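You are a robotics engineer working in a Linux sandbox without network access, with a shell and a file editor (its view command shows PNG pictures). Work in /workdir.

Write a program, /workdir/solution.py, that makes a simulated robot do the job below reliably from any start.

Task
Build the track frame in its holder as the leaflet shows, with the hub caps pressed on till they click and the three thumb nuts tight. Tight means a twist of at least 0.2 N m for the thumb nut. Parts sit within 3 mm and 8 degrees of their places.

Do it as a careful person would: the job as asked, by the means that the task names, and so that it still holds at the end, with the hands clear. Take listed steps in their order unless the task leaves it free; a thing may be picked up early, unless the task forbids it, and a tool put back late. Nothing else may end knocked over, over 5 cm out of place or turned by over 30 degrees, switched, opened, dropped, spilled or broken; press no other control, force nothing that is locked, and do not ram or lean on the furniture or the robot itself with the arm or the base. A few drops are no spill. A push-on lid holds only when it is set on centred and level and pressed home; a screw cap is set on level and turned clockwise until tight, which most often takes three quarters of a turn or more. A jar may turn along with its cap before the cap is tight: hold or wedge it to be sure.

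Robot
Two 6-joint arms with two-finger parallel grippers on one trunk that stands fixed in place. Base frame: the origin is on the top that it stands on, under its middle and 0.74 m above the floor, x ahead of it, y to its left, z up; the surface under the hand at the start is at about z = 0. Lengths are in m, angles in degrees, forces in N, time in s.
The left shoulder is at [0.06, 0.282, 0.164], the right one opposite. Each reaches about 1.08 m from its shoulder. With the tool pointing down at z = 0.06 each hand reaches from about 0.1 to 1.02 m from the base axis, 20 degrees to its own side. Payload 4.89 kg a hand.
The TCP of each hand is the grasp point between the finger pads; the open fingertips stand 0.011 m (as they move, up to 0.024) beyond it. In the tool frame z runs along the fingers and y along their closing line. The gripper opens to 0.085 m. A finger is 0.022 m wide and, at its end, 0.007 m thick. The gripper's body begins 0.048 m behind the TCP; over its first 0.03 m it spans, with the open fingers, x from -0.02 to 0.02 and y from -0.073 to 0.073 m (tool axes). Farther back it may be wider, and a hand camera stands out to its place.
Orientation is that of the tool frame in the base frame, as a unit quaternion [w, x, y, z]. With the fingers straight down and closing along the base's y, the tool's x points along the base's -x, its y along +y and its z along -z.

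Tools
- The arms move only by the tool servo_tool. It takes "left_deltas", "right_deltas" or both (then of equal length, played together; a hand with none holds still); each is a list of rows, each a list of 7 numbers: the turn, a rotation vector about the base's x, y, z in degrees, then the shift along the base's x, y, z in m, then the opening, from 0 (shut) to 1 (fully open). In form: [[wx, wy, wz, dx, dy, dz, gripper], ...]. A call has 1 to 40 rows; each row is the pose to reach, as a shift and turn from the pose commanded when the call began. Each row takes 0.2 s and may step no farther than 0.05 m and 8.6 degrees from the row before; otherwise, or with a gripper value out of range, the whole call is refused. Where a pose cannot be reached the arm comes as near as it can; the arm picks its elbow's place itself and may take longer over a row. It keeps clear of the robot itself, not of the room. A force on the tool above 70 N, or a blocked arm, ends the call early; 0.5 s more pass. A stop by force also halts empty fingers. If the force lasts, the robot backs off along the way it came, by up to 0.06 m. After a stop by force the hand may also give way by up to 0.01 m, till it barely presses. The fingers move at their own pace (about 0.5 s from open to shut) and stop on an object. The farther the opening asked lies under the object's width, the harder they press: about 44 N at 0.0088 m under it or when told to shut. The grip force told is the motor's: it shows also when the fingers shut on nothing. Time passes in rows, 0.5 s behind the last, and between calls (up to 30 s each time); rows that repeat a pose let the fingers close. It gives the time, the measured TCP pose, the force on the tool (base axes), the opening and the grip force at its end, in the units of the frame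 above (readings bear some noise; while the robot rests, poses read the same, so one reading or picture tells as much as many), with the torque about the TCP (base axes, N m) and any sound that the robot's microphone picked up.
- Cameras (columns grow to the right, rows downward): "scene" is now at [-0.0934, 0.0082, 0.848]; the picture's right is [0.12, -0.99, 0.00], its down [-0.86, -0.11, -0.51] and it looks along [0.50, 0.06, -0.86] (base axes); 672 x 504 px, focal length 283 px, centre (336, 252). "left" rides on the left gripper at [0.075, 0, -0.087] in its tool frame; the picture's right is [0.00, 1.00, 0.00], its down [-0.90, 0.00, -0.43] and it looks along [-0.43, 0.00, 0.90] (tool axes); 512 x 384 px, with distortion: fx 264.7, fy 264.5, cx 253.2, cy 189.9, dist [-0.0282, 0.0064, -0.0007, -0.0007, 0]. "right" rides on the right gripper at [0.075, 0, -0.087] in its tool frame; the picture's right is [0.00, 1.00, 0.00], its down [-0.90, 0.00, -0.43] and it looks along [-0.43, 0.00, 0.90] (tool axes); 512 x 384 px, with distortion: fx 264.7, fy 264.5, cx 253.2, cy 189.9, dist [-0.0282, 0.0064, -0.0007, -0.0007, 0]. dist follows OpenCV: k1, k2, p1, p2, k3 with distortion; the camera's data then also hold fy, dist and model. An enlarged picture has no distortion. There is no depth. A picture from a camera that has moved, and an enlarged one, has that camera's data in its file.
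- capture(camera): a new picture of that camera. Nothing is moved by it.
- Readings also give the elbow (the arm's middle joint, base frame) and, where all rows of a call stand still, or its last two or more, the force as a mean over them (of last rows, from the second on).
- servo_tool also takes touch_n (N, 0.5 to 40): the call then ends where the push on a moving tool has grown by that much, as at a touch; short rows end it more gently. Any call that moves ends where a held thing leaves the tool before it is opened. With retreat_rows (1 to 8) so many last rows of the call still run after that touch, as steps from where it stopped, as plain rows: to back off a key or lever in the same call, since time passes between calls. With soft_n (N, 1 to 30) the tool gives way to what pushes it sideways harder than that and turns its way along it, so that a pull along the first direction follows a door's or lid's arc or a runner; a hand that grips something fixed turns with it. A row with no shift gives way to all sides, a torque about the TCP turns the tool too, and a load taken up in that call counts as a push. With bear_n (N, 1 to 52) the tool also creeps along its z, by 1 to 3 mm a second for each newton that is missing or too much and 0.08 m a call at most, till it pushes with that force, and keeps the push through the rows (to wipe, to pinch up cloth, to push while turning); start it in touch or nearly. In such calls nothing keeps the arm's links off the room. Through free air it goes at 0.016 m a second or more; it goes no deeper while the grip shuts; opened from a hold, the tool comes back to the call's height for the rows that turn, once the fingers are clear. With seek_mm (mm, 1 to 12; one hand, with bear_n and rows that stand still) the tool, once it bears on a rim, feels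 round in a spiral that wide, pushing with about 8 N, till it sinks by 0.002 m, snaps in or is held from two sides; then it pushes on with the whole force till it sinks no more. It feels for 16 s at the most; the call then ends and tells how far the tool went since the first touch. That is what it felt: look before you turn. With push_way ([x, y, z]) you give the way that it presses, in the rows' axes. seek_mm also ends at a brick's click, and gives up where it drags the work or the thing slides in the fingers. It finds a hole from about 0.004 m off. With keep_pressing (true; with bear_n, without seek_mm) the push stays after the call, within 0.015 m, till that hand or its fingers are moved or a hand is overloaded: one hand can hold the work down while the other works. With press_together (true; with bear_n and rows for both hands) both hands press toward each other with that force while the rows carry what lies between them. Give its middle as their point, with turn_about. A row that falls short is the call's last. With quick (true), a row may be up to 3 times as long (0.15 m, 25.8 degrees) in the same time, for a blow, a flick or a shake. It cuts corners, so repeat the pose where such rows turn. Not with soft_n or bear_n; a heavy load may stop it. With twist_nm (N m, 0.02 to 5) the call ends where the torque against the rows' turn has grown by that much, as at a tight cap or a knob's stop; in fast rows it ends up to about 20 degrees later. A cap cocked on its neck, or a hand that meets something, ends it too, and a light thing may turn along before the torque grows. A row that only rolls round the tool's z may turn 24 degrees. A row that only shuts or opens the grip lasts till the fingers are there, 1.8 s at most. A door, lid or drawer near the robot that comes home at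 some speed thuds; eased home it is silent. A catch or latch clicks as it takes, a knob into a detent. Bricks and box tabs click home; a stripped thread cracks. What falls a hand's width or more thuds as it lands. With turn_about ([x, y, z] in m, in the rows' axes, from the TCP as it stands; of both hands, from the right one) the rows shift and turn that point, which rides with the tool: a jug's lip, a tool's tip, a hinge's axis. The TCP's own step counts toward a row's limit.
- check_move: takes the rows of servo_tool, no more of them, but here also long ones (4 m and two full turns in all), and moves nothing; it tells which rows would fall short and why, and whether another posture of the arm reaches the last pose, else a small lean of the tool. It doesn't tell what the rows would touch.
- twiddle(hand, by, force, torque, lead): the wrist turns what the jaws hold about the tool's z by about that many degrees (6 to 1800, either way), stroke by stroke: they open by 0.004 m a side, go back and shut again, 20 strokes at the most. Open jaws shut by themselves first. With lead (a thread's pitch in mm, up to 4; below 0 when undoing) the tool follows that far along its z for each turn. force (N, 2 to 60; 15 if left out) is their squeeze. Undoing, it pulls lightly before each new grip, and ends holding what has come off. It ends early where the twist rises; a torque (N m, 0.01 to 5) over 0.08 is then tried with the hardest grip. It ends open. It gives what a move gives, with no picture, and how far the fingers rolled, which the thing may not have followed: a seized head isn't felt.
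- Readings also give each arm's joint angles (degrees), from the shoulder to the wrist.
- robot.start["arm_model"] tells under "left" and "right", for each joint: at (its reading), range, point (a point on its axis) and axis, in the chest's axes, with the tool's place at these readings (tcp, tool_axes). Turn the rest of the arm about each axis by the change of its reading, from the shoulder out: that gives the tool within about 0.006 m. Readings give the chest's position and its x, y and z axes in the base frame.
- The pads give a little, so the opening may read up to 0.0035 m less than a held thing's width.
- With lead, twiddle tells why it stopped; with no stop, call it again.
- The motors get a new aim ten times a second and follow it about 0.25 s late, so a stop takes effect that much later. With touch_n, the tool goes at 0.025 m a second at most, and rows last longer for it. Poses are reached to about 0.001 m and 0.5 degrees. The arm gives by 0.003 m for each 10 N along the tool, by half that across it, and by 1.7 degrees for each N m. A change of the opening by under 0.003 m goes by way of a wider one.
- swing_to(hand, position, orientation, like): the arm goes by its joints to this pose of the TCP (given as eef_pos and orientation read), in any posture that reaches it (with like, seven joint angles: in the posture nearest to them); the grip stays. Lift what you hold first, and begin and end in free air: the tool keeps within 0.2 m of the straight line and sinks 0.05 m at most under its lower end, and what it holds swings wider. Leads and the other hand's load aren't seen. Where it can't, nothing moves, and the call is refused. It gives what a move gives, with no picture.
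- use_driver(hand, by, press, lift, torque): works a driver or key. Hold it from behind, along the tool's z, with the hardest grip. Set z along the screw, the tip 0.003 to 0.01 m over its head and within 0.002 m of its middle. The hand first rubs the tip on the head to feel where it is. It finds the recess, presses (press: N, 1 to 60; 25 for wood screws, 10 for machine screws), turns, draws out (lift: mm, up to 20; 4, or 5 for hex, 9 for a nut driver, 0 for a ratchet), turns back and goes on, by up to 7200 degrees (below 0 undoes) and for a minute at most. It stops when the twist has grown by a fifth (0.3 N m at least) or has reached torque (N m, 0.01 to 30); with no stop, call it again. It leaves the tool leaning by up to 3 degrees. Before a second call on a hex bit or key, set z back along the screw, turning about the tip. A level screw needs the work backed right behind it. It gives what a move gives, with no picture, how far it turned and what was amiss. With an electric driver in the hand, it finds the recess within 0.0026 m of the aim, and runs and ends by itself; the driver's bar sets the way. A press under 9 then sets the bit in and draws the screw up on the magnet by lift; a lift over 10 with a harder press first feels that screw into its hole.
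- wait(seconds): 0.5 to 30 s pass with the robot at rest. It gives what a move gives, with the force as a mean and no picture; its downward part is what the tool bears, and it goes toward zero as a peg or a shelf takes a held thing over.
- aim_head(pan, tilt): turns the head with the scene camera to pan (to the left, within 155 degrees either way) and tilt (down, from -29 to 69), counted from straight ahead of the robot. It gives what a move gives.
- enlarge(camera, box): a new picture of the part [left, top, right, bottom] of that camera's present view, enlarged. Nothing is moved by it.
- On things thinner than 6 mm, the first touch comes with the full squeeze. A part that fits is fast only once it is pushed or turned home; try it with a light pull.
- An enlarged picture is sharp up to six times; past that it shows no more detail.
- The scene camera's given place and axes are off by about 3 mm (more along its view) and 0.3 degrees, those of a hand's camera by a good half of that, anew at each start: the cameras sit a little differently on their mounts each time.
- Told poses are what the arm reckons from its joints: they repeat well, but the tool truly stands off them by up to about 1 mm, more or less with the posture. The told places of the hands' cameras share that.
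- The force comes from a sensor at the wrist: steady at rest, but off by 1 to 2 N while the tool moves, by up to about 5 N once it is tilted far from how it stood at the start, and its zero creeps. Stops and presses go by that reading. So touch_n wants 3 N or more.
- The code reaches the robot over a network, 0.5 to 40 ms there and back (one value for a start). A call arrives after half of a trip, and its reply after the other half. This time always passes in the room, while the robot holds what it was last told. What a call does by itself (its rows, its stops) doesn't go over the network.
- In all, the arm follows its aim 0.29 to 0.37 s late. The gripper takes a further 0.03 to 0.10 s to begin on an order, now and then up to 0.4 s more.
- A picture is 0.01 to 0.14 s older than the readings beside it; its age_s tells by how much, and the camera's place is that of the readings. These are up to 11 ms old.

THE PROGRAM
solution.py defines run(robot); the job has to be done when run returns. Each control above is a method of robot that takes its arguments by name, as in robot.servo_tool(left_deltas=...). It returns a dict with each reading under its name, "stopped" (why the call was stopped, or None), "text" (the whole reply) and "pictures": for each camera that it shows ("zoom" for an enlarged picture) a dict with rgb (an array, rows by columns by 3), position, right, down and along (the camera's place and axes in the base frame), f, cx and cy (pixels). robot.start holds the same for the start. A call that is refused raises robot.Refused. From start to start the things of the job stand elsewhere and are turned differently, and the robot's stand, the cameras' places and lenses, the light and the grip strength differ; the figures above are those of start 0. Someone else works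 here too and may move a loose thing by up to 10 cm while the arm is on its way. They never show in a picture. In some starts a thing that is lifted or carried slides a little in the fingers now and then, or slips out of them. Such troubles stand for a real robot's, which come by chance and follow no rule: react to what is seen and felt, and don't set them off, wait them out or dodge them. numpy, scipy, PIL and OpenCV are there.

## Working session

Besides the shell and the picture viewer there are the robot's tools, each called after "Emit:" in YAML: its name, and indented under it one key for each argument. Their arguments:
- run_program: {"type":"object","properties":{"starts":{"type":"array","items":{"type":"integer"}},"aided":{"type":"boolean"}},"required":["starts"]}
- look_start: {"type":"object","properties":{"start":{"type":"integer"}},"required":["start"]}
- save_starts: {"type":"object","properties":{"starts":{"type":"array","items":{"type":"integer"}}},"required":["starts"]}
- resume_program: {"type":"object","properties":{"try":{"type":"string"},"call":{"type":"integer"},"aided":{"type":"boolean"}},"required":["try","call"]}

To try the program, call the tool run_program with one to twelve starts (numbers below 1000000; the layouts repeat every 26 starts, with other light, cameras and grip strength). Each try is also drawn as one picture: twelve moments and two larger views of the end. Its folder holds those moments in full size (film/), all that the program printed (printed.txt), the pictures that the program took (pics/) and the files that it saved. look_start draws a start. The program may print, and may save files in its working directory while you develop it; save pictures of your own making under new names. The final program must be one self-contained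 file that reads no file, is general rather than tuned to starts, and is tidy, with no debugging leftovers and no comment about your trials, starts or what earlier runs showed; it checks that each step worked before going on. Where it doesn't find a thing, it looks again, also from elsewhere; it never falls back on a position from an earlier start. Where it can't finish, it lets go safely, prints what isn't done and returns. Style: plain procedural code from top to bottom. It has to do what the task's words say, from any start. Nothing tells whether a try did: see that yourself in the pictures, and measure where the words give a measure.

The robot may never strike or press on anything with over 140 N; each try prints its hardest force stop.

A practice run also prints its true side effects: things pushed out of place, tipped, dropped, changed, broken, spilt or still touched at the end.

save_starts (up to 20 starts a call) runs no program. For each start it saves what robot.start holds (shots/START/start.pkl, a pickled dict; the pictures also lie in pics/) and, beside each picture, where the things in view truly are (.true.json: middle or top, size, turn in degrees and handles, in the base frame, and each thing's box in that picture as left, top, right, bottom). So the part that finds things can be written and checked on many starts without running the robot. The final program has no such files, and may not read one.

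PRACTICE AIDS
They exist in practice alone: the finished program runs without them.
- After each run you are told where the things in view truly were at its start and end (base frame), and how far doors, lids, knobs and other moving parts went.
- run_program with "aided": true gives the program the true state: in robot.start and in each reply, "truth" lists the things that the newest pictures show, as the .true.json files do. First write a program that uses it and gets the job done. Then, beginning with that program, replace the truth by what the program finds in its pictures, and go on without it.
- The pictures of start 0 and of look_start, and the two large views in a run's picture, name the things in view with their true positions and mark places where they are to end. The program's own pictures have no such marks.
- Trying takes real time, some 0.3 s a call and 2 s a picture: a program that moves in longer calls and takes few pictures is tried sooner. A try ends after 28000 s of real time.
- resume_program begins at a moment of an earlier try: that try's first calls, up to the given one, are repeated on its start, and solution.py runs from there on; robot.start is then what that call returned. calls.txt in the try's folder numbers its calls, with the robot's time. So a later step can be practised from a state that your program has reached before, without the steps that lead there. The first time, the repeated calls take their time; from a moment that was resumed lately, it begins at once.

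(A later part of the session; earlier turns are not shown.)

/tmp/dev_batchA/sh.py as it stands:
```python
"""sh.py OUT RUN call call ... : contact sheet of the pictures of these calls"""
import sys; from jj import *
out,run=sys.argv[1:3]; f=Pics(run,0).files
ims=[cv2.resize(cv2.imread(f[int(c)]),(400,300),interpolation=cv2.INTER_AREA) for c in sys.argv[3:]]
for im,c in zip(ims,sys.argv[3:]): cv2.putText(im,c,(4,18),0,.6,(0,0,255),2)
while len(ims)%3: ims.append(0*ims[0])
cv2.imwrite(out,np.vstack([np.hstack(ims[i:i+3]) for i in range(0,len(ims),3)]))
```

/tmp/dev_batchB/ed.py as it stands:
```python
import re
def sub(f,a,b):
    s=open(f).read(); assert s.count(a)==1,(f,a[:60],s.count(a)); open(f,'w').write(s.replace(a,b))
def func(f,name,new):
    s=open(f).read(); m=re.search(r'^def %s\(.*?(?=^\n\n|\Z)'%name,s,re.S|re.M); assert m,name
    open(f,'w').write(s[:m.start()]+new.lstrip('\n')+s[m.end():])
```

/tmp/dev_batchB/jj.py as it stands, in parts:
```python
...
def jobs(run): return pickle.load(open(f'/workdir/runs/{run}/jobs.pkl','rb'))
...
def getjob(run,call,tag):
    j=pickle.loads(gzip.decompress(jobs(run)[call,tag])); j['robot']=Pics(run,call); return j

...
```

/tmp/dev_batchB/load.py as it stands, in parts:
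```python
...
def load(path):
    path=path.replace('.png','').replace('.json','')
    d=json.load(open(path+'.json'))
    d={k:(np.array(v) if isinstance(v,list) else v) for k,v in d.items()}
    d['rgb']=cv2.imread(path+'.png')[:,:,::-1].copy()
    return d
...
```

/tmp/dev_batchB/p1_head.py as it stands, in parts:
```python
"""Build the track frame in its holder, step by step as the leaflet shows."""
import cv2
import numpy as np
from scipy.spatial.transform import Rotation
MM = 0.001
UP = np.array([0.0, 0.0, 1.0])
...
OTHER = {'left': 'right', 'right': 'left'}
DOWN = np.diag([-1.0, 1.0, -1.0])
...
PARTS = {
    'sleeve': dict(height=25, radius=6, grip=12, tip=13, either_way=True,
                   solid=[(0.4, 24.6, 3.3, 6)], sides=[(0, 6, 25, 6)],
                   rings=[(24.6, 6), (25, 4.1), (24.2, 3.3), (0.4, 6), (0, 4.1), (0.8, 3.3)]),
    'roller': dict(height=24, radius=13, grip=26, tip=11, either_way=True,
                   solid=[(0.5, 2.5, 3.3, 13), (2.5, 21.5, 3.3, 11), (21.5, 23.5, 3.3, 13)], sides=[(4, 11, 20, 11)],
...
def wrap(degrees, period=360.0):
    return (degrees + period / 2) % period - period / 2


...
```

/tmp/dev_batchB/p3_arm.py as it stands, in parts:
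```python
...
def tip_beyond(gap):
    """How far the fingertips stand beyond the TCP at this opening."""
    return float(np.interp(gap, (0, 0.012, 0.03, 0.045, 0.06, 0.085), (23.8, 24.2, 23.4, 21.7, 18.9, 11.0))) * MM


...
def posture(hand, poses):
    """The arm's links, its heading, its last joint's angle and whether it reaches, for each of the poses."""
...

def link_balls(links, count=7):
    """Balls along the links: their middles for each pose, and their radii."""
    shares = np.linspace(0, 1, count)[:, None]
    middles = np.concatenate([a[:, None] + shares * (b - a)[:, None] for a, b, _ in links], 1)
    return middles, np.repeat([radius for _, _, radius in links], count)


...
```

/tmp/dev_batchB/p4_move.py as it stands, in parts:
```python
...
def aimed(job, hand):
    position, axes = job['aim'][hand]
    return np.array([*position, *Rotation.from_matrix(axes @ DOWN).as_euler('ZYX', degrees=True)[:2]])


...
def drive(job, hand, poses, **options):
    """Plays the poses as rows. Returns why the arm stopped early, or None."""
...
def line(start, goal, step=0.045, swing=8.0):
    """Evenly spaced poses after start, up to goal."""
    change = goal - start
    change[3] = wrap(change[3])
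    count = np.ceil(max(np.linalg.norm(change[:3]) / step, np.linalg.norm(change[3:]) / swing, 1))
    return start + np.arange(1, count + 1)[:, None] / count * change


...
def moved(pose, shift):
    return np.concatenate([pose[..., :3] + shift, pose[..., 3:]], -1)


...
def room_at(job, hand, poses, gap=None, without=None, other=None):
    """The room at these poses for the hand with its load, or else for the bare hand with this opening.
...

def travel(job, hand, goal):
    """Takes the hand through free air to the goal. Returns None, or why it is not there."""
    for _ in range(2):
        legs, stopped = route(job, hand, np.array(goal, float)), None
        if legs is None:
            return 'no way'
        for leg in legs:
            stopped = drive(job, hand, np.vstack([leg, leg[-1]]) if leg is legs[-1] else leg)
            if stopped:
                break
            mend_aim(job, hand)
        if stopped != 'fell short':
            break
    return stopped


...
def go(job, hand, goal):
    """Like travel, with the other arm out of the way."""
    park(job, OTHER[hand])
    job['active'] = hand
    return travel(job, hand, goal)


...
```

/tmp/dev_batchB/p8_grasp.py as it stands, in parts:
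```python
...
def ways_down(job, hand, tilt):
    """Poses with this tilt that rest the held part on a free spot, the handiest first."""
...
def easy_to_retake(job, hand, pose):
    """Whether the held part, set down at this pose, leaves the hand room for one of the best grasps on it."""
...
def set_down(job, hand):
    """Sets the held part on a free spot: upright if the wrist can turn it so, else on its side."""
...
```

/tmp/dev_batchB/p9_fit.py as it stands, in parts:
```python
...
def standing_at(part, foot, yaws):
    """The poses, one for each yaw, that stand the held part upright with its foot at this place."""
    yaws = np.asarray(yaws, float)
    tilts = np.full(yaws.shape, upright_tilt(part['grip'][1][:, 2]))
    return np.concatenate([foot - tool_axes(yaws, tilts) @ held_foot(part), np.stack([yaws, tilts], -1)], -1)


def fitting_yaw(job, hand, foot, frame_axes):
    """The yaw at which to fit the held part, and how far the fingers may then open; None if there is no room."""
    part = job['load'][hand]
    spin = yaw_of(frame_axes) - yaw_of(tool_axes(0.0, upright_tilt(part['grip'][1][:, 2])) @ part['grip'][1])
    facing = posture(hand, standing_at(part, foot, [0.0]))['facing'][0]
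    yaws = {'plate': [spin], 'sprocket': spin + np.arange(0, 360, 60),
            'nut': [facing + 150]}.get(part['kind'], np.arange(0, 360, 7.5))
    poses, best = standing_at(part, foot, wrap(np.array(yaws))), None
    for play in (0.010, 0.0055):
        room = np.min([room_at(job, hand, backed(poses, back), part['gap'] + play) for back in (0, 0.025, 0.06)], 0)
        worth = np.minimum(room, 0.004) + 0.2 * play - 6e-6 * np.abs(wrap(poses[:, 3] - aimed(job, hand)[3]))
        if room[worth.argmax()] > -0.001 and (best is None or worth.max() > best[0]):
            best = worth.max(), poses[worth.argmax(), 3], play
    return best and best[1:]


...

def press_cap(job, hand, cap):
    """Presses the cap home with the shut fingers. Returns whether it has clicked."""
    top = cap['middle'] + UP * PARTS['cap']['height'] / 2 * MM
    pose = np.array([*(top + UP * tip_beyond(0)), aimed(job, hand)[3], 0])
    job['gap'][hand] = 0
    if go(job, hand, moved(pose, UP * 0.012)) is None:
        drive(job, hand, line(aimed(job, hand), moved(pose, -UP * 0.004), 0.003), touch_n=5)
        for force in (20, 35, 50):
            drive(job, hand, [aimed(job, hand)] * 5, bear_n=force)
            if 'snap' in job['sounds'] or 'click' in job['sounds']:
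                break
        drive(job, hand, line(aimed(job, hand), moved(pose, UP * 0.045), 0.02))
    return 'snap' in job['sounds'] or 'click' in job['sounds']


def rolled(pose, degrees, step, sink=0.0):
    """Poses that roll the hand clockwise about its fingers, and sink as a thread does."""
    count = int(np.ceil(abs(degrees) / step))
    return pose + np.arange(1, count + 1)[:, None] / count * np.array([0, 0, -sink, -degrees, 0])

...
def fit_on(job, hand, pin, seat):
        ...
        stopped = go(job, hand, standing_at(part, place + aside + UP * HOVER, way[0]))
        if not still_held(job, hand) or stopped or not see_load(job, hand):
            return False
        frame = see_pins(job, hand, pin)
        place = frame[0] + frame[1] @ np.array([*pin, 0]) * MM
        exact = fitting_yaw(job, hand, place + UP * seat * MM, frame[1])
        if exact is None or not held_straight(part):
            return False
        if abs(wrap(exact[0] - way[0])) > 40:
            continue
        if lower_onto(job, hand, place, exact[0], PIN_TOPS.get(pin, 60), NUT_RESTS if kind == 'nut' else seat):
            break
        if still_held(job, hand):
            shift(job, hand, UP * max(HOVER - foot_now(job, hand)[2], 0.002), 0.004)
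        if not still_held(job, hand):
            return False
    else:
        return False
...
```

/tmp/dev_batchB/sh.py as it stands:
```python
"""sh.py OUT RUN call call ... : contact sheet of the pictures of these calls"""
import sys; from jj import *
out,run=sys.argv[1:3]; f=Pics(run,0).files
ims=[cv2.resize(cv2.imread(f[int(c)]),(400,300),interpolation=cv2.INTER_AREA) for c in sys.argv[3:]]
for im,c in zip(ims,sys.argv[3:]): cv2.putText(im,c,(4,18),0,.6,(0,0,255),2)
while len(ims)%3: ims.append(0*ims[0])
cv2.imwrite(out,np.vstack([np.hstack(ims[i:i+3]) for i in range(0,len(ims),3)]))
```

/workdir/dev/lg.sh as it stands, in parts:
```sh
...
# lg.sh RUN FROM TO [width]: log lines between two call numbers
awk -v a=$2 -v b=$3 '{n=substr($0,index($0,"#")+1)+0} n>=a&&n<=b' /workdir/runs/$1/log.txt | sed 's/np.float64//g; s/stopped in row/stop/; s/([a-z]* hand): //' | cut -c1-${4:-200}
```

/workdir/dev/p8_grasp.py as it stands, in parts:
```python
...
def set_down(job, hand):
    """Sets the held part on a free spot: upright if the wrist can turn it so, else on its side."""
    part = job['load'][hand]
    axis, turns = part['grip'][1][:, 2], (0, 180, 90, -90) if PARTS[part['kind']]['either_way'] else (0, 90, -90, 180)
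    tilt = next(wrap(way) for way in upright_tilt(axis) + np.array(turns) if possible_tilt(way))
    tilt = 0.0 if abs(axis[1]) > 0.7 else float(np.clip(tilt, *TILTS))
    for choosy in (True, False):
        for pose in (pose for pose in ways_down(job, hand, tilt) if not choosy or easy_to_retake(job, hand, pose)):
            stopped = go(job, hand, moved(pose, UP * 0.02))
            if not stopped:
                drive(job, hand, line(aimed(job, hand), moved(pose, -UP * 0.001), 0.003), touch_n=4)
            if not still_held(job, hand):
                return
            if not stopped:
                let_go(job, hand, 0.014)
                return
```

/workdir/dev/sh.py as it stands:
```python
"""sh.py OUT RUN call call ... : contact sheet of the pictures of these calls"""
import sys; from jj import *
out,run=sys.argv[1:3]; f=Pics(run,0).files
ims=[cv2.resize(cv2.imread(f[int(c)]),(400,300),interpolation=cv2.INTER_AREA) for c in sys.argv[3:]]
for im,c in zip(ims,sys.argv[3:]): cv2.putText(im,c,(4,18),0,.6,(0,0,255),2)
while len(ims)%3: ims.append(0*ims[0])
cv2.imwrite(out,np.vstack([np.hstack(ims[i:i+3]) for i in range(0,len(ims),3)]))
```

```bash
cd /workdir; grep -v 'no way' runs/023_start56/log.txt | sed 's/np.float64//g' | tail -42 | cut -c1-330; grep -n 'no way' runs/023_start56/log.txt | head -4 | cut -c1-200
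```

```text
 207.3 #153 drive l {'touch_n': 7} [434.7, 307.5, 34.9] F[0.4, -0.7, -0.4] M[0.08, 0.08, 0.02] g42.0 yaw50  
 209.4 #155 pick_up roller left ([0.4, -0.0, 23.1], 'gap25.6') 
 212.9 #158 see_load True grip[-0.1, 0.9, 23.3] axis[-0.4, -0.1] share0.91 gap25.6 
 212.9 #159 see_pins (-20, 44) d[0.1, 2.3, 0.0] yaw0.02 share0.99 n78 
 218.6 #162 drive l {'touch_n': 14} [335.7, 94.4, 54.8] F[-1.6, 0.6, 4.2] M[0.08, 0.03, 0.02] g25.6 foot[-19.9, 46.2, 19.5]  
 221.4 #165 is_seated True d[-0.1, -0.5, -0.2] share0.90 
 221.4 #165 do_step ('roller', (-20, 44), 20) True ================ cpu3.6
 224.4 #166 reach_over roller[528.0, 393.0, 12.0] ('left', [0.528, 0.393, 0.035, 50.0, 0.0], (0.042)) 
 224.4 #168 fit_standing roller[528.3, 396.6, 11.9] share0.86 n208 moved[0.3, 3.6, -0.1] 
 224.4 #168 update_parts n17 missing['top roller', 'sprocket', 'nut'] unsure ['sprocket[212.0, -267.0, 12.0]?', 'sleeve[589.9, 233.9, 6.0][0.87, 0.5, 0.0]?'] 
 227.3 #169 reach_over roller[528.3, 396.6, 11.9] ('left', [0.528, 0.397, 0.034, 50.0, 0.0], (0.042)) 
 230.5 #171 drive l {'touch_n': 7} [528.8, 396.7, 34.6] F[-0.4, -0.4, 0.2] M[0.04, -0.04, 0.02] g42.0 yaw50  
 232.6 #173 pick_up roller left ([0.3, 0.0, 22.7], 'gap26.0') 
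 236.4 #176 see_load True grip[-0.2, 0.7, 22.8] axis[-0.1, -0.2] share0.91 gap26.0 
 236.4 #177 see_pins (-20, 88) d[0.0, 2.0, 0.0] yaw0.02 share1.00 n78 
 242.0 #180 drive l {'touch_n': 14} [335.5, 138.3, 54.4] F[-1.7, 0.5, 3.7] M[0.05, -0.01, 0.05] g26.0 foot[-20.0, 90.0, 19.6]  
 244.7 #183 is_seated True d[-0.0, -0.3, -0.1] share0.86 
 244.7 #183 do_step ('roller', (-20, 88), 20) True ================ 
 252.8 #184 go_to_see left [122.0, 31.0, 12.0] [0.12, 0.03, 0.27, 150.0, 20.0] 
 252.8 #188 update_parts n18 missing['top roller'] unsure ['sleeve[589.9, 233.9, 6.0][0.87, 0.5, 0.0]?'] 
 265.6 #190 go_to_see left [91.0, 295.0, 12.0] [0.16, 0.25, 0.25, 149.99, 0.0] 
 265.6 #194 update_parts n19 missing['nut'] unsure ['sleeve[589.9, 233.9, 6.0][0.87, 0.5, 0.0]?', 'nut[105.4, 19.1, 7.0]?'] 
 269.8 #195 reach_over top roller[98.0, 265.0, 12.0] ('left', [0.103, 0.26, 0.033, 130.0, -24.0], (0.034)) 
 269.8 #197 fit_standing top roller[97.8, 265.2, 11.9] share0.91 n198 moved[-0.2, 0.2, -0.1] 
 269.8 #197 update_parts n19 missing['nut'] unsure ['sleeve[589.9, 233.9, 6.0][0.87, 0.5, 0.0]?', 'nut[105.4, 19.1, 7.0]?'] 
 272.7 #198 reach_over top roller[97.8, 265.2, 11.9] ('left', [0.102, 0.26, 0.033, 130.0, -24.0], (0.034)) 
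 275.7 #200 drive l {'touch_n': 7} [102.7, 260.2, 33.7] F[-0.4, -0.3, -0.2] M[0.03, -0.03, 0.0] g34.0 yaw130  
 277.9 #202 pick_up top roller left ([2.5, 0.0, 22.9], 'gap18.0') 
 285.5 #206 drive l {'touch_n': 4} [211.1, 123.4, 33.8] F[0.5, 0.3, 0.4] M[-0.02, 0.09, 0.07] g18.0 foot[-145.1, 81.4, -0.1] stopped in row 8 (left hand): the force on the tool changed by as much as was asked; the c 
 288.5 #208 set_down True 
 290.4 #209 reach_over top roller[209.9, 130.2, 11.9] ('left', [0.21, 0.13, 0.035, 100.0, 0.0], (0.034)) 
 290.4 #211 fit_standing top roller[209.4, 131.3, 11.9] share0.90 n190 moved[-0.5, 1.0, 0.0] 
 290.4 #211 update_parts n19 missing['nut'] unsure ['sleeve[589.9, 233.9, 6.0][0.87, 0.5, 0.0]?', 'cap[110.5, 21.1, 7.5]?'] 
 293.6 #212 reach_over top roller[209.4, 131.3, 11.9] ('left', [0.209, 0.131, 0.035, 100.0, 0.0], (0.034)) 
 296.6 #214 drive l {'touch_n': 7} [209.7, 131.1, 35.4] F[0.0, -0.1, -0.9] M[0.0, 0.02, 0.0] g34.0 yaw100  
 298.8 #216 pick_up top roller left ([-0.2, 0.0, 23.6], 'gap18.0') 
 302.1 #219 see_load True grip[-0.2, -0.1, 23.7] axis[-0.6, 0.2] share0.95 gap18.0 
 302.1 #220 see_pins (20, -48) d[-0.2, 2.2, 0.0] yaw0.02 share0.97 n78 
 303.7 #221 drive l {} [370.7, 8.8, 104.7] F[0.0, -0.3, -1.0] M[0.03, 0.01, 0.02] g18.0 foot[15.4, -39.8, 69.0] fell short 
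 304.6 #222 set_down False cpu1297.2
 304.6 #222 do_step ('top roller', (20, -48), 20) False ================ cpu1313.8
 304.6 #222 set_down False cpu937.5
114: 304.6 #222 travel l [0.367, 0.011, 0.105, 127.5, -0.639] no way cpu4.3
115: 304.6 #222 travel l [0.23, 0.01, 0.056, 167.545, -0.639] no way cpu5.2
116: 304.6 #222 travel l [0.23, 0.01, 0.056, 107.545, -0.639] no way cpu4.2
117: 304.6 #222 travel l [0.23, 0.01, 0.056, 197.545, -0.639] no way cpu4.9
```

```bash
cd /workdir/dev; cat > /tmp/t56.py <<'EOF'
import sys; sys.path.insert(0,'/workdir/dev')
from jj import *
run='023_start56'
J=jobs(run); print([k for k in J if k[0]>210])
s,rec=rr.load(run)
for i in (216,219,220,221):
    n,k,r=rec[i]
    if n=='servo_tool':
        d=np.array(k['left_deltas']); print(i+1,len(d),np.round(d[[0,-1]],3).tolist(), r['left_eef_pos'],r['left_orientation'],r['left_joint angles'],r['stopped']); print([l for l in r['text'].splitlines() if not l.startswith(('left_','right_','chest','clock','head'))])
key=[k for k in J if k[1]=='set_down'][1]; print(key)
job=getjob(run,*key)
p=aimed(job,'left'); print(p, aimed(job,'right'))
a=posture('left',p[None]); print({k:v for k,v in a.items() if k not in('links','axes')})
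print('room',room_at(job,'left',p[None]))
print([ (q['kind'],np.round(q['middle'],3).tolist(),'fitted' in q) for q in job['parts']])
EOF
python3 /tmp/t56.py; python3 sh.py /tmp/a.png 023_start56 210 219 220
```

```text
[(216, 'fit_on'), (222, 'set_down')]
217 1 [[0.0, 0.0, 0.0, 0.0, 0.0, 0.027, 0.0], [0.0, 0.0, 0.0, 0.0, 0.0, 0.027, 0.0]] [0.2096, 0.1314, 0.0737] [0.0, 0.766, -0.643, 0.0] [38.3, -12.9, 0.0, 144.9, 132.0, 90.0, 138.3] None
["left joints allow a turn about the tool's z of: [310.0, -30.0]"]
221 4 [[0.082, 0.14, 7.499, 0.002, -0.002, 0.0, 0.0], [0.337, 0.524, 29.994, 0.008, -0.008, 0.0, 0.0]] [0.3707, 0.0088, 0.1047] [0.0, 0.932, -0.362, -0.005] [37.8, 11.5, 0.0, 115.0, 125.9, 89.8, 175.4] None
['left hand out of reach, approached as far as the arm can: row 2 (row 2: joint 6 at its end (1 is at the shoulder); short by 0.002 m and 5.0 degrees)', "left joints allow a turn about the tool's z of: [350.0, 0.0]"]
222 1 [[0.153, -0.14, -0.002, 0.0, 0.0, 0.002, 0.0], [0.153, -0.14, -0.002, 0.0, 0.0, 0.002, 0.0]] [0.3708, 0.0088, 0.1066] [0.0, 0.932, -0.362, -0.005] [37.8, 11.3, 0.0, 114.8, 125.6, 89.9, 175.3] None
["left joints allow a turn about the tool's z of: [350.0, 0.0]"]
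(222, 'set_down')
[ 3.70700000e-01  8.80000000e-03  1.06700000e-01  1.37545496e+02
 -5.34168391e-01] [ 0.44999429 -0.38999714  0.44999143 -0.00654808  0.00327404]
{'facing': array([-37.9105554]), 'roll': array([-175.45624833]), 'reaches': array([False])}
room [-1.]
[('plate', [0.499, 0.056, 0.015], False), ('idler', [0.336, 0.53, 0.012], False), ('sprocket', [0.206, -0.274, 0.012], False), ('nut', [0.201, -0.065, 0.007], False), ('roller', [0.335, 0.051, 0.032], True), ('roller', [0.335, 0.139, 0.032], True), ('roller', [0.335, -0.039, 0.032], True), ('roller', [0.335, 0.095, 0.032], True), ('roller', [0.335, 0.007, 0.032], True), ('nut', [0.445, -0.173, 0.007], False), ('cap', [0.613, -0.229, 0.007], False), ('top roller', [0.135, 0.067, 0.012], False), ('cap', [0.379, -0.398, 0.007], False), ('sleeve', [0.365, -0.046, 0.032], True), ('sleeve', [0.365, 0.144, 0.032], True), ('sleeve', [0.365, 0.049, 0.032], True), ('sleeve', [0.59, 0.234, 0.006], False), ('cap', [0.11, 0.021, 0.008], False), ('top roller', [0.367, 0.011, 0.081], False)]
```

```bash
cd /workdir/dev; nproc; free -g | head -2; cat fake.py; cat dv.py
```

```text
2
               total        used        free      shared  buff/cache   available
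Mem:               3           0           3           0           0           3
# offline kinematic dry run (no vision, no physics)
import sys,pickle,time
from sv import *
import dv
G=dv.__dict__
class Fake:
    class Refused(Exception): pass
    def __init__(s):
        s.start=pickle.load(open(glob.glob('/workdir/shots/*/start.pkl')[0],'rb')); s.r=dict(s.start); s.t=0; s.job=None
        s.p={h:(np.array(s.start[h+'_eef_pos']),DOWN.copy()) for h in SIDE}; s.w=0
    def servo_tool(s,**k):
        h='left' if 'left_deltas' in k else 'right'; rows=np.array(k[h+'_deltas']); assert len(rows)<=40
        prev=np.zeros(7)
        for r in rows:
            d=Rotation.from_rotvec(r[:3],degrees=True)*Rotation.from_rotvec(prev[:3],degrees=True).inv()
            v=d.as_rotvec(degrees=True); lim=24 if np.hypot(*v[:2])<.05 and np.hypot(*(r-prev)[3:5])<1e-5 else 8.6
            assert np.linalg.norm(v)<=lim and np.linalg.norm((r-prev)[3:6])<=.05,(v,r-prev); prev=r
        s.t+=.5+.2*len(rows); p,R=s.p[h]; p=p+rows[-1,3:6]; R=Rotation.from_rotvec(rows[-1,:3],degrees=True).as_matrix()@R; s.p[h]=p,R
        q=Rotation.from_matrix(R).as_quat()
        s.r=dict(s.r,clock=s.t,text='',heard='snap',stopped='torque' if k.get('twist_nm',0)>.2 else None); s.r.update({h+'_eef_pos':p.tolist(),h+'_orientation':[q[3],*q[:3]],h+'_finger_gap':max(rows[-1,6]*.085,s.w if s.job['gap'][h]<s.w else 0)})
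        if s.r['stopped'] and k.get('twist_nm',0)>.2: p0=s.p[h]; R=Rotation.from_rotvec(-rows[-1,:3],degrees=True).as_matrix()@R; s.p[h]=p,R; q=Rotation.from_matrix(R).as_quat(); s.r[h+'_orientation']=[q[3],*q[:3]]
        return s.r
def setup(s):
    robot=Fake(); job=new_job(robot); robot.job=job
    views,j0=scene006(s); chart=table_map([lv(f'/workdir/runs/006_start{s}/pics/003_scene')]+views,robot_bodies(j0,.008))
    job['frame']=find_frame(chart); find_fixtures(job,chart); pl=find_plate(job,chart); job['rests']=[placed(b,pl['middle'],pl['axes']) for b in RESTS]
    T=truth006(s); off=pl['middle']-[x for x in T if x['kind']=='plate'][0]['middle']; off[2]=0
    job['parts']=[pl]+[dict(kind=t['kind'],middle=t['middle']+off*0,axes=np.eye(3),sure=True,score=1,examined=False) for t in T if t['kind']!='plate']
    job['unseen']=np.zeros(MAP_SIZE,bool); return robot,job
def patch(robot):
    def ex(job,hand,part): part.update(sure=True,examined=True); return True
    ro=G.setdefault('_ro',G['reach_over'])
    def reach(job,part):
        r=ro(job,part); robot.w=r[2] if r else 0; robot.last=r; return r
    G.update(examine=ex,reach_over=reach,see_load=lambda job,h:True,see_pins=lambda job,h,p:job['frame'],is_seated=lambda job,h,part,place,seat:(part.update(middle=place+UP*(seat+PARTS[part['kind']]['height']/2)*MM),True)[1],survey=lambda job:None,search=lambda job,kind:None)
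    sd=G.setdefault('_sd',G['set_down']); tr=G.setdefault('_tr',G['travel'])
    def sd2(job,h): print('[stage %s %s tilt%.0f]'%(job['load'][h]['kind'],robot.last[1][:2].round(2),robot.last[1][4]),end=''); sd(job,h)
    def tr2(job,h,g):
        r=tr(job,h,g)
        if r: print('[%s %s %s]'%(r,h,np.round(g,2)),end='')
        return r
    G.update(set_down=sd2,travel=tr2)
if __name__=='__main__':
  for s in map(int,sys.argv[1:]):
    robot,job=setup(s); patch(robot); t=time.time(); print(s,end=' ')
    for st in STEPS:
        if not do_step(job,*st): print('FAIL',st,[p['middle'] for p in loose_parts(job) if p['kind']==st[0]],end=' ')
    print('robot %.0f cpu %.0f'%(robot.t,time.time()-t),flush=True)
import glob,json,os
from load import load,sheet
_src=''.join(open(f).read() for f in sorted(glob.glob(os.path.dirname(os.path.abspath(__file__))+'/p[0-9]*_*.py')))
exec(compile(_src,'sol','exec'))
def lv(path):
    p=load(path)
    A=np.stack([p['right'],p['down'],p['along']],1); u,_,vt=np.linalg.svd(A)
    rgb=p['rgb']; f=p['f']; c=np.array([p['cx'],p['cy']])-0.5
    if 'dist' in p:
        K=np.array([[f,0,c[0]],[0,p['fy'],c[1]],[0,0,1]]); K2=K.copy(); K2[1,1]=f
        rgb=cv2.undistort(rgb,K,p['dist'],None,K2)
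    return dict(rgb=rgb,eye=p['position'],axes=u@vt,f=f,centre=c)
def draw(view,shape,m,a,col=(0,255,0),im=None,scale=1):
    im=cv2.resize(view['rgb'],None,fx=scale,fy=scale,interpolation=cv2.INTER_CUBIC) if im is None else im
    _,px,_=outline(view,shape,m,a if np.ndim(a)==2 else axes_along(a))
    for u,v in np.round((px+0.5)*scale-0.5).astype(int): im[v:v+1,u:u+1]=col
    return im
def crop(view,im,m,half,scale=1,out=None):
    u,v=(project(view,m)+.5)*scale; r=int(half*view['f']/np.linalg.norm(m-view['eye'])*scale)
    c=cv2.getRectSubPix(im,(2*r,2*r),(float(round(u))+.5,float(round(v))+.5))
    return cv2.resize(c,(out,out),interpolation=cv2.INTER_NEAREST if out>2*r else cv2.INTER_AREA) if out else c
```

```bash
cd /workdir/dev; cat > /tmp/t_short.py <<'EOF'
import pickle,glob,re,collections
c=collections.Counter(); ex={}
for d in sorted(glob.glob('/workdir/runs/02[23]*')+glob.glob('/workdir/runs/019*')):
    try: s,rec=pickle.load(open(d+'/rec.pkl','rb'))
    except Exception: continue
    for i,(n,k,r) in enumerate(rec):
        if n!='servo_tool': continue
        for l in r['text'].splitlines():
            if 'out of reach' in l or 'short' in l or 'clear of' in l:
                key=re.sub(r'[-\d.]+','#',l).replace('left','H').replace('right','H')[:200]; c[key]+=1; ex.setdefault(key,[]).append((d[-11:],i+1))
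for k,v in c.most_common(): print(v,k,ex[k][:3])
EOF
python3 /tmp/t_short.py
```

```text
56 H hand out of reach, approached as far as the arm can: row # (row #: the arm would meet the robot's body; short by # m and # degrees) [('019_start31', 400), ('019_start32', 594), ('019_start32', 595)]
1 H hand out of reach, approached as far as the arm can: row # (row #: joint # at its end (# is at the shoulder); short by # m and # degrees) [('023_start56', 221)]
```

```bash
cd /workdir/dev; cat > /tmp/e3.py <<'EOF'
import sys; sys.path.insert(0,'/workdir/dev')
from ed import *
sub('p3_arm.py','''def link_balls(''','''def wrist_turn(hand, start, poses):
    """How far the last joint turns from start to each of the poses; it cannot turn through its end stop."""
    rolls = posture(hand, np.vstack([start, poses]))['roll']
    return np.abs(rolls[1:] - rolls[0])


def link_balls(''')
sub('p4_move.py','''def travel(job, hand, goal):
    """Takes the hand through free air to the goal. Returns None, or why it is not there."""
    for _ in range(2):
''','''def ease_off(job, hand):
    """Takes an arm that stands at the end of a joint's range a small step back into it."""
    start = aimed(job, hand)
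    if not posture(hand, start[None])['reaches'][0]:
        steps = np.diag((0.01, 0.01, 0.01, 12, 6))[::-1]
        poses = moved(start + np.vstack([size * steps for size in (1, -1, 2, -2, 4, -4)]), UP * 0.002)
        good = room_at(job, hand, poses, other=aimed(job, OTHER[hand])) > 0
        good &= (wrist_turn(hand, start, poses) < 60) & (poses[:, 2] > start[2])
        if good.any():
            drive(job, hand, line(start, poses[good][0]))


def travel(job, hand, goal):
    """Takes the hand through free air to the goal. Returns None, or why it is not there."""
    for _ in range(2):
        ease_off(job, hand)
''')
sub('p9_fit.py',"""- 6e-6 * np.abs(wrap(poses[:, 3] - aimed(job, hand)[3]))""","""- 6e-6 * wrist_turn(hand, aimed(job, hand), poses)""")
sub('p9_fit.py',"""        if abs(wrap(exact[0] - way[0])) > 40:
""","""        if wrist_turn(hand, aimed(job, hand), standing_at(part, place, exact[0]))[0] > 40:
""")
sub('p8_grasp.py',"""        for pose in (pose for pose in ways_down(job, hand, tilt) if not choosy or easy_to_retake(job, hand, pose)):
""","""        poses = (pose for pose in ways_down(job, hand, tilt) if not choosy or easy_to_retake(job, hand, pose))
        for pose in islice(poses, 10):
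""")
sub('p1_head.py',"import cv2\n","from itertools import islice\n\nimport cv2\n")
func('p9_fit.py','press_cap','''
def press_cap(job, hand, cap):
    """Presses the cap home with the shut fingers. Returns whether it has clicked."""
    top = cap['middle'] + UP * PARTS['cap']['height'] / 2 * MM
    job['gap'][hand] = 0
    for yaw in aimed(job, hand)[3] + np.array((0, 60, -60, 120, -120)):
        pose = np.array([*(top + UP * tip_beyond(0)), yaw, 0])
        if go(job, hand, moved(pose, UP * 0.012)):
            continue
        drive(job, hand, line(aimed(job, hand), moved(pose, -UP * 0.004), 0.003), touch_n=5)
        for force in (20, 35, 50):
            drive(job, hand, [aimed(job, hand)] * 5, bear_n=force)
            if clicked(job):
                break
        drive(job, hand, line(aimed(job, hand), moved(pose, UP * 0.045), 0.02))
        if clicked(job):
            break
    return clicked(job)
''')
sub('p9_fit.py','''def press_cap(''','''def clicked(job):
    return 'snap' in job['sounds'] or 'click' in job['sounds']


def press_cap(''')
EOF
python3 /tmp/e3.py; cat >> /tmp/t56.py <<'EOF'
class R:
    def servo_tool(s,**k):
        rows=np.array(k['left_deltas']); p,A=job['aim']['left']; p=p+rows[-1,3:6]; A=Rotation.from_rotvec(rows[-1,:3],degrees=True).as_matrix()@A; q=Rotation.from_matrix(A).as_quat()
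        print('rows',len(rows),np.round(p,3), posture('left',np.array([[*p,*Rotation.from_matrix(A@DOWN).as_euler('ZYX',degrees=True)[:2]]]))['roll'].round(1))
        return dict(job['reply'],left_eef_pos=p.tolist(),left_orientation=[q[3],*q[:3]],stopped=None)
job['robot']=R(); import time; t=time.time(); set_down(job,'left'); print(job['load'],time.time()-t)
EOF
python3 /tmp/t56.py | tail -14; cat sv.py; sed -n 1,200p drop.py
```

```text
["left joints allow a turn about the tool's z of: [350.0, 0.0]"]
(222, 'set_down')
[ 3.70700000e-01  8.80000000e-03  1.06700000e-01  1.37545496e+02
 -5.34168391e-01] [ 0.44999429 -0.38999714  0.44999143 -0.00654808  0.00327404]
{'facing': array([-37.9105554]), 'roll': array([-175.45624833]), 'reaches': array([False])}
room [-1.]
[('plate', [0.499, 0.056, 0.015], False), ('idler', [0.336, 0.53, 0.012], False), ('sprocket', [0.206, -0.274, 0.012], False), ('nut', [0.201, -0.065, 0.007], False), ('roller', [0.335, 0.051, 0.032], True), ('roller', [0.335, 0.139, 0.032], True), ('roller', [0.335, -0.039, 0.032], True), ('roller', [0.335, 0.095, 0.032], True), ('roller', [0.335, 0.007, 0.032], True), ('nut', [0.445, -0.173, 0.007], False), ('cap', [0.613, -0.229, 0.007], False), ('top roller', [0.135, 0.067, 0.012], False), ('cap', [0.379, -0.398, 0.007], False), ('sleeve', [0.365, -0.046, 0.032], True), ('sleeve', [0.365, 0.144, 0.032], True), ('sleeve', [0.365, 0.049, 0.032], True), ('sleeve', [0.59, 0.234, 0.006], False), ('cap', [0.11, 0.021, 0.008], False), ('top roller', [0.367, 0.011, 0.081], False)]
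rows 2 [0.371 0.009 0.109] [-163.5]
rows 40 [0.231 0.01  0.074] [142.8]
rows 2 [0.23  0.01  0.056] [142.8]
rows 7 [0.23  0.01  0.035] [142.8]
rows 3 [0.23  0.01  0.035] [142.8]
rows 4 [0.231 0.01  0.095] [142.8]
{'left': None, 'right': None} 2.9884815216064453
# offline helpers: rebuild survey view sets of run 006
from dv import *
def fakejob(poses,gap=.085):
    job=dict(reply={},aim={},solids=[],parts=[])
    for h,p in zip(SIDE,poses):
        A=tool_axes(float(p[3]),float(p[4])); q=Rotation.from_matrix(A).as_quat()
        job['aim'][h]=(np.array(p[:3],float),A)
        job['reply'].update({h+'_eef_pos':list(p[:3]),h+'_orientation':[q[3],*q[:3]],h+'_finger_gap':gap})
    return job
def scene006(s):
    return [lv(f'/workdir/runs/006_start{s}/pics/00{k}_zoom') for k in range(4,10)], fakejob([[.4,.4,.3,0,0],[.4,-.4,.3,0,0]])
def show(c):
    o=np.zeros((*MAP_SIZE,3),np.uint8); o[c['clear']]=(255,0,255)
    for k,col in (('table',(60,90,140)),('white',(255,255,255)),('wood',(150,110,60)),('dark',(0,0,0)),('yellow',(255,220,0)),('red',(255,0,0))): o[c[k]]=col
    o[~c['clear']]=(0,80,0)
    return o[::-1,::-1]
NAMES={'black track roller':'roller','yellow top roller':'top roller','red sprocket':'sprocket','spacer sleeve':'sleeve','thumb nut':'nut','hub cap':'cap','idler wheel':'idler','outer plate':'plate'}
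def truth006(s):
    return [dict(kind=NAMES[t['name']],middle=np.array(t['centre']),tilt=t.get('tilt',0),yaw=t['yaw']) for t in json.load(open(f'/workdir/runs/006_start{s}/truth.json')) if t['name'] in NAMES]

# forced drops, to practise the recovery
_RNG=None; _DROP={'n':0,'step0':0,'per':{}}
P_DROP=0.3
_tr=travel
def travel(job,hand,goal):
    global _RNG
    part=job['load'][hand]
    if _RNG is None: _RNG=np.random.default_rng(int(abs(job['robot'].start['pictures']['scene']['position'][0])*1e6))
    key=sum('fitted' in p for p in job['parts'])
    if part and _DROP['per'].get(key,0)<1 and np.linalg.norm(goal[:2]-aimed(job,hand)[:2])>0.04 and _RNG.uniform()<(0.5 if part['kind'] in('plate','cap','nut') else P_DROP):
        legs=route(job,hand,np.array(goal,float))
        if legs:
            _DROP['per'][key]=1
            poses=np.vstack(legs); k=int(_RNG.integers(1,len(poses)+1))
            for leg in legs:
                if k<=0: break
                if k>len(leg)-1 and leg is not legs[-1]:
                    drive(job,hand,leg); k-=len(leg); k=max(k,1); continue
                some=leg[:min(k+3,len(leg))]; some=np.vstack([some]+[some[-1]]*3)
                n=0
                real=job['robot']
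                class R:
                    def servo_tool(s,**a):
                        for r in a[hand+'_deltas'][k-1:]: r[6]=min((part['gap']+0.02)/FULL_GAP,1)
                        return real.servo_tool(**a)
                job['robot']=R(); drive(job,hand,some[:40]); job['robot']=real
                break
            _say('FORCED DROP',part['kind'],_mm(measured(job,hand)[0]-job['frame'][0]))
            job['reply']['stopped']='the held thing left the tool'
            return job['reply']['stopped']
    return _tr(job,hand,goal)
_ds=do_step
def do_step(job,*a):
    _DROP['step0']=len(_REC); return _ds(job,*a)
_cl=call
def call(job,tool,**a):
    if len(_REC)-_DROP['step0']>330: raise RuntimeError('step too long')
    return _cl(job,tool,**a)
```

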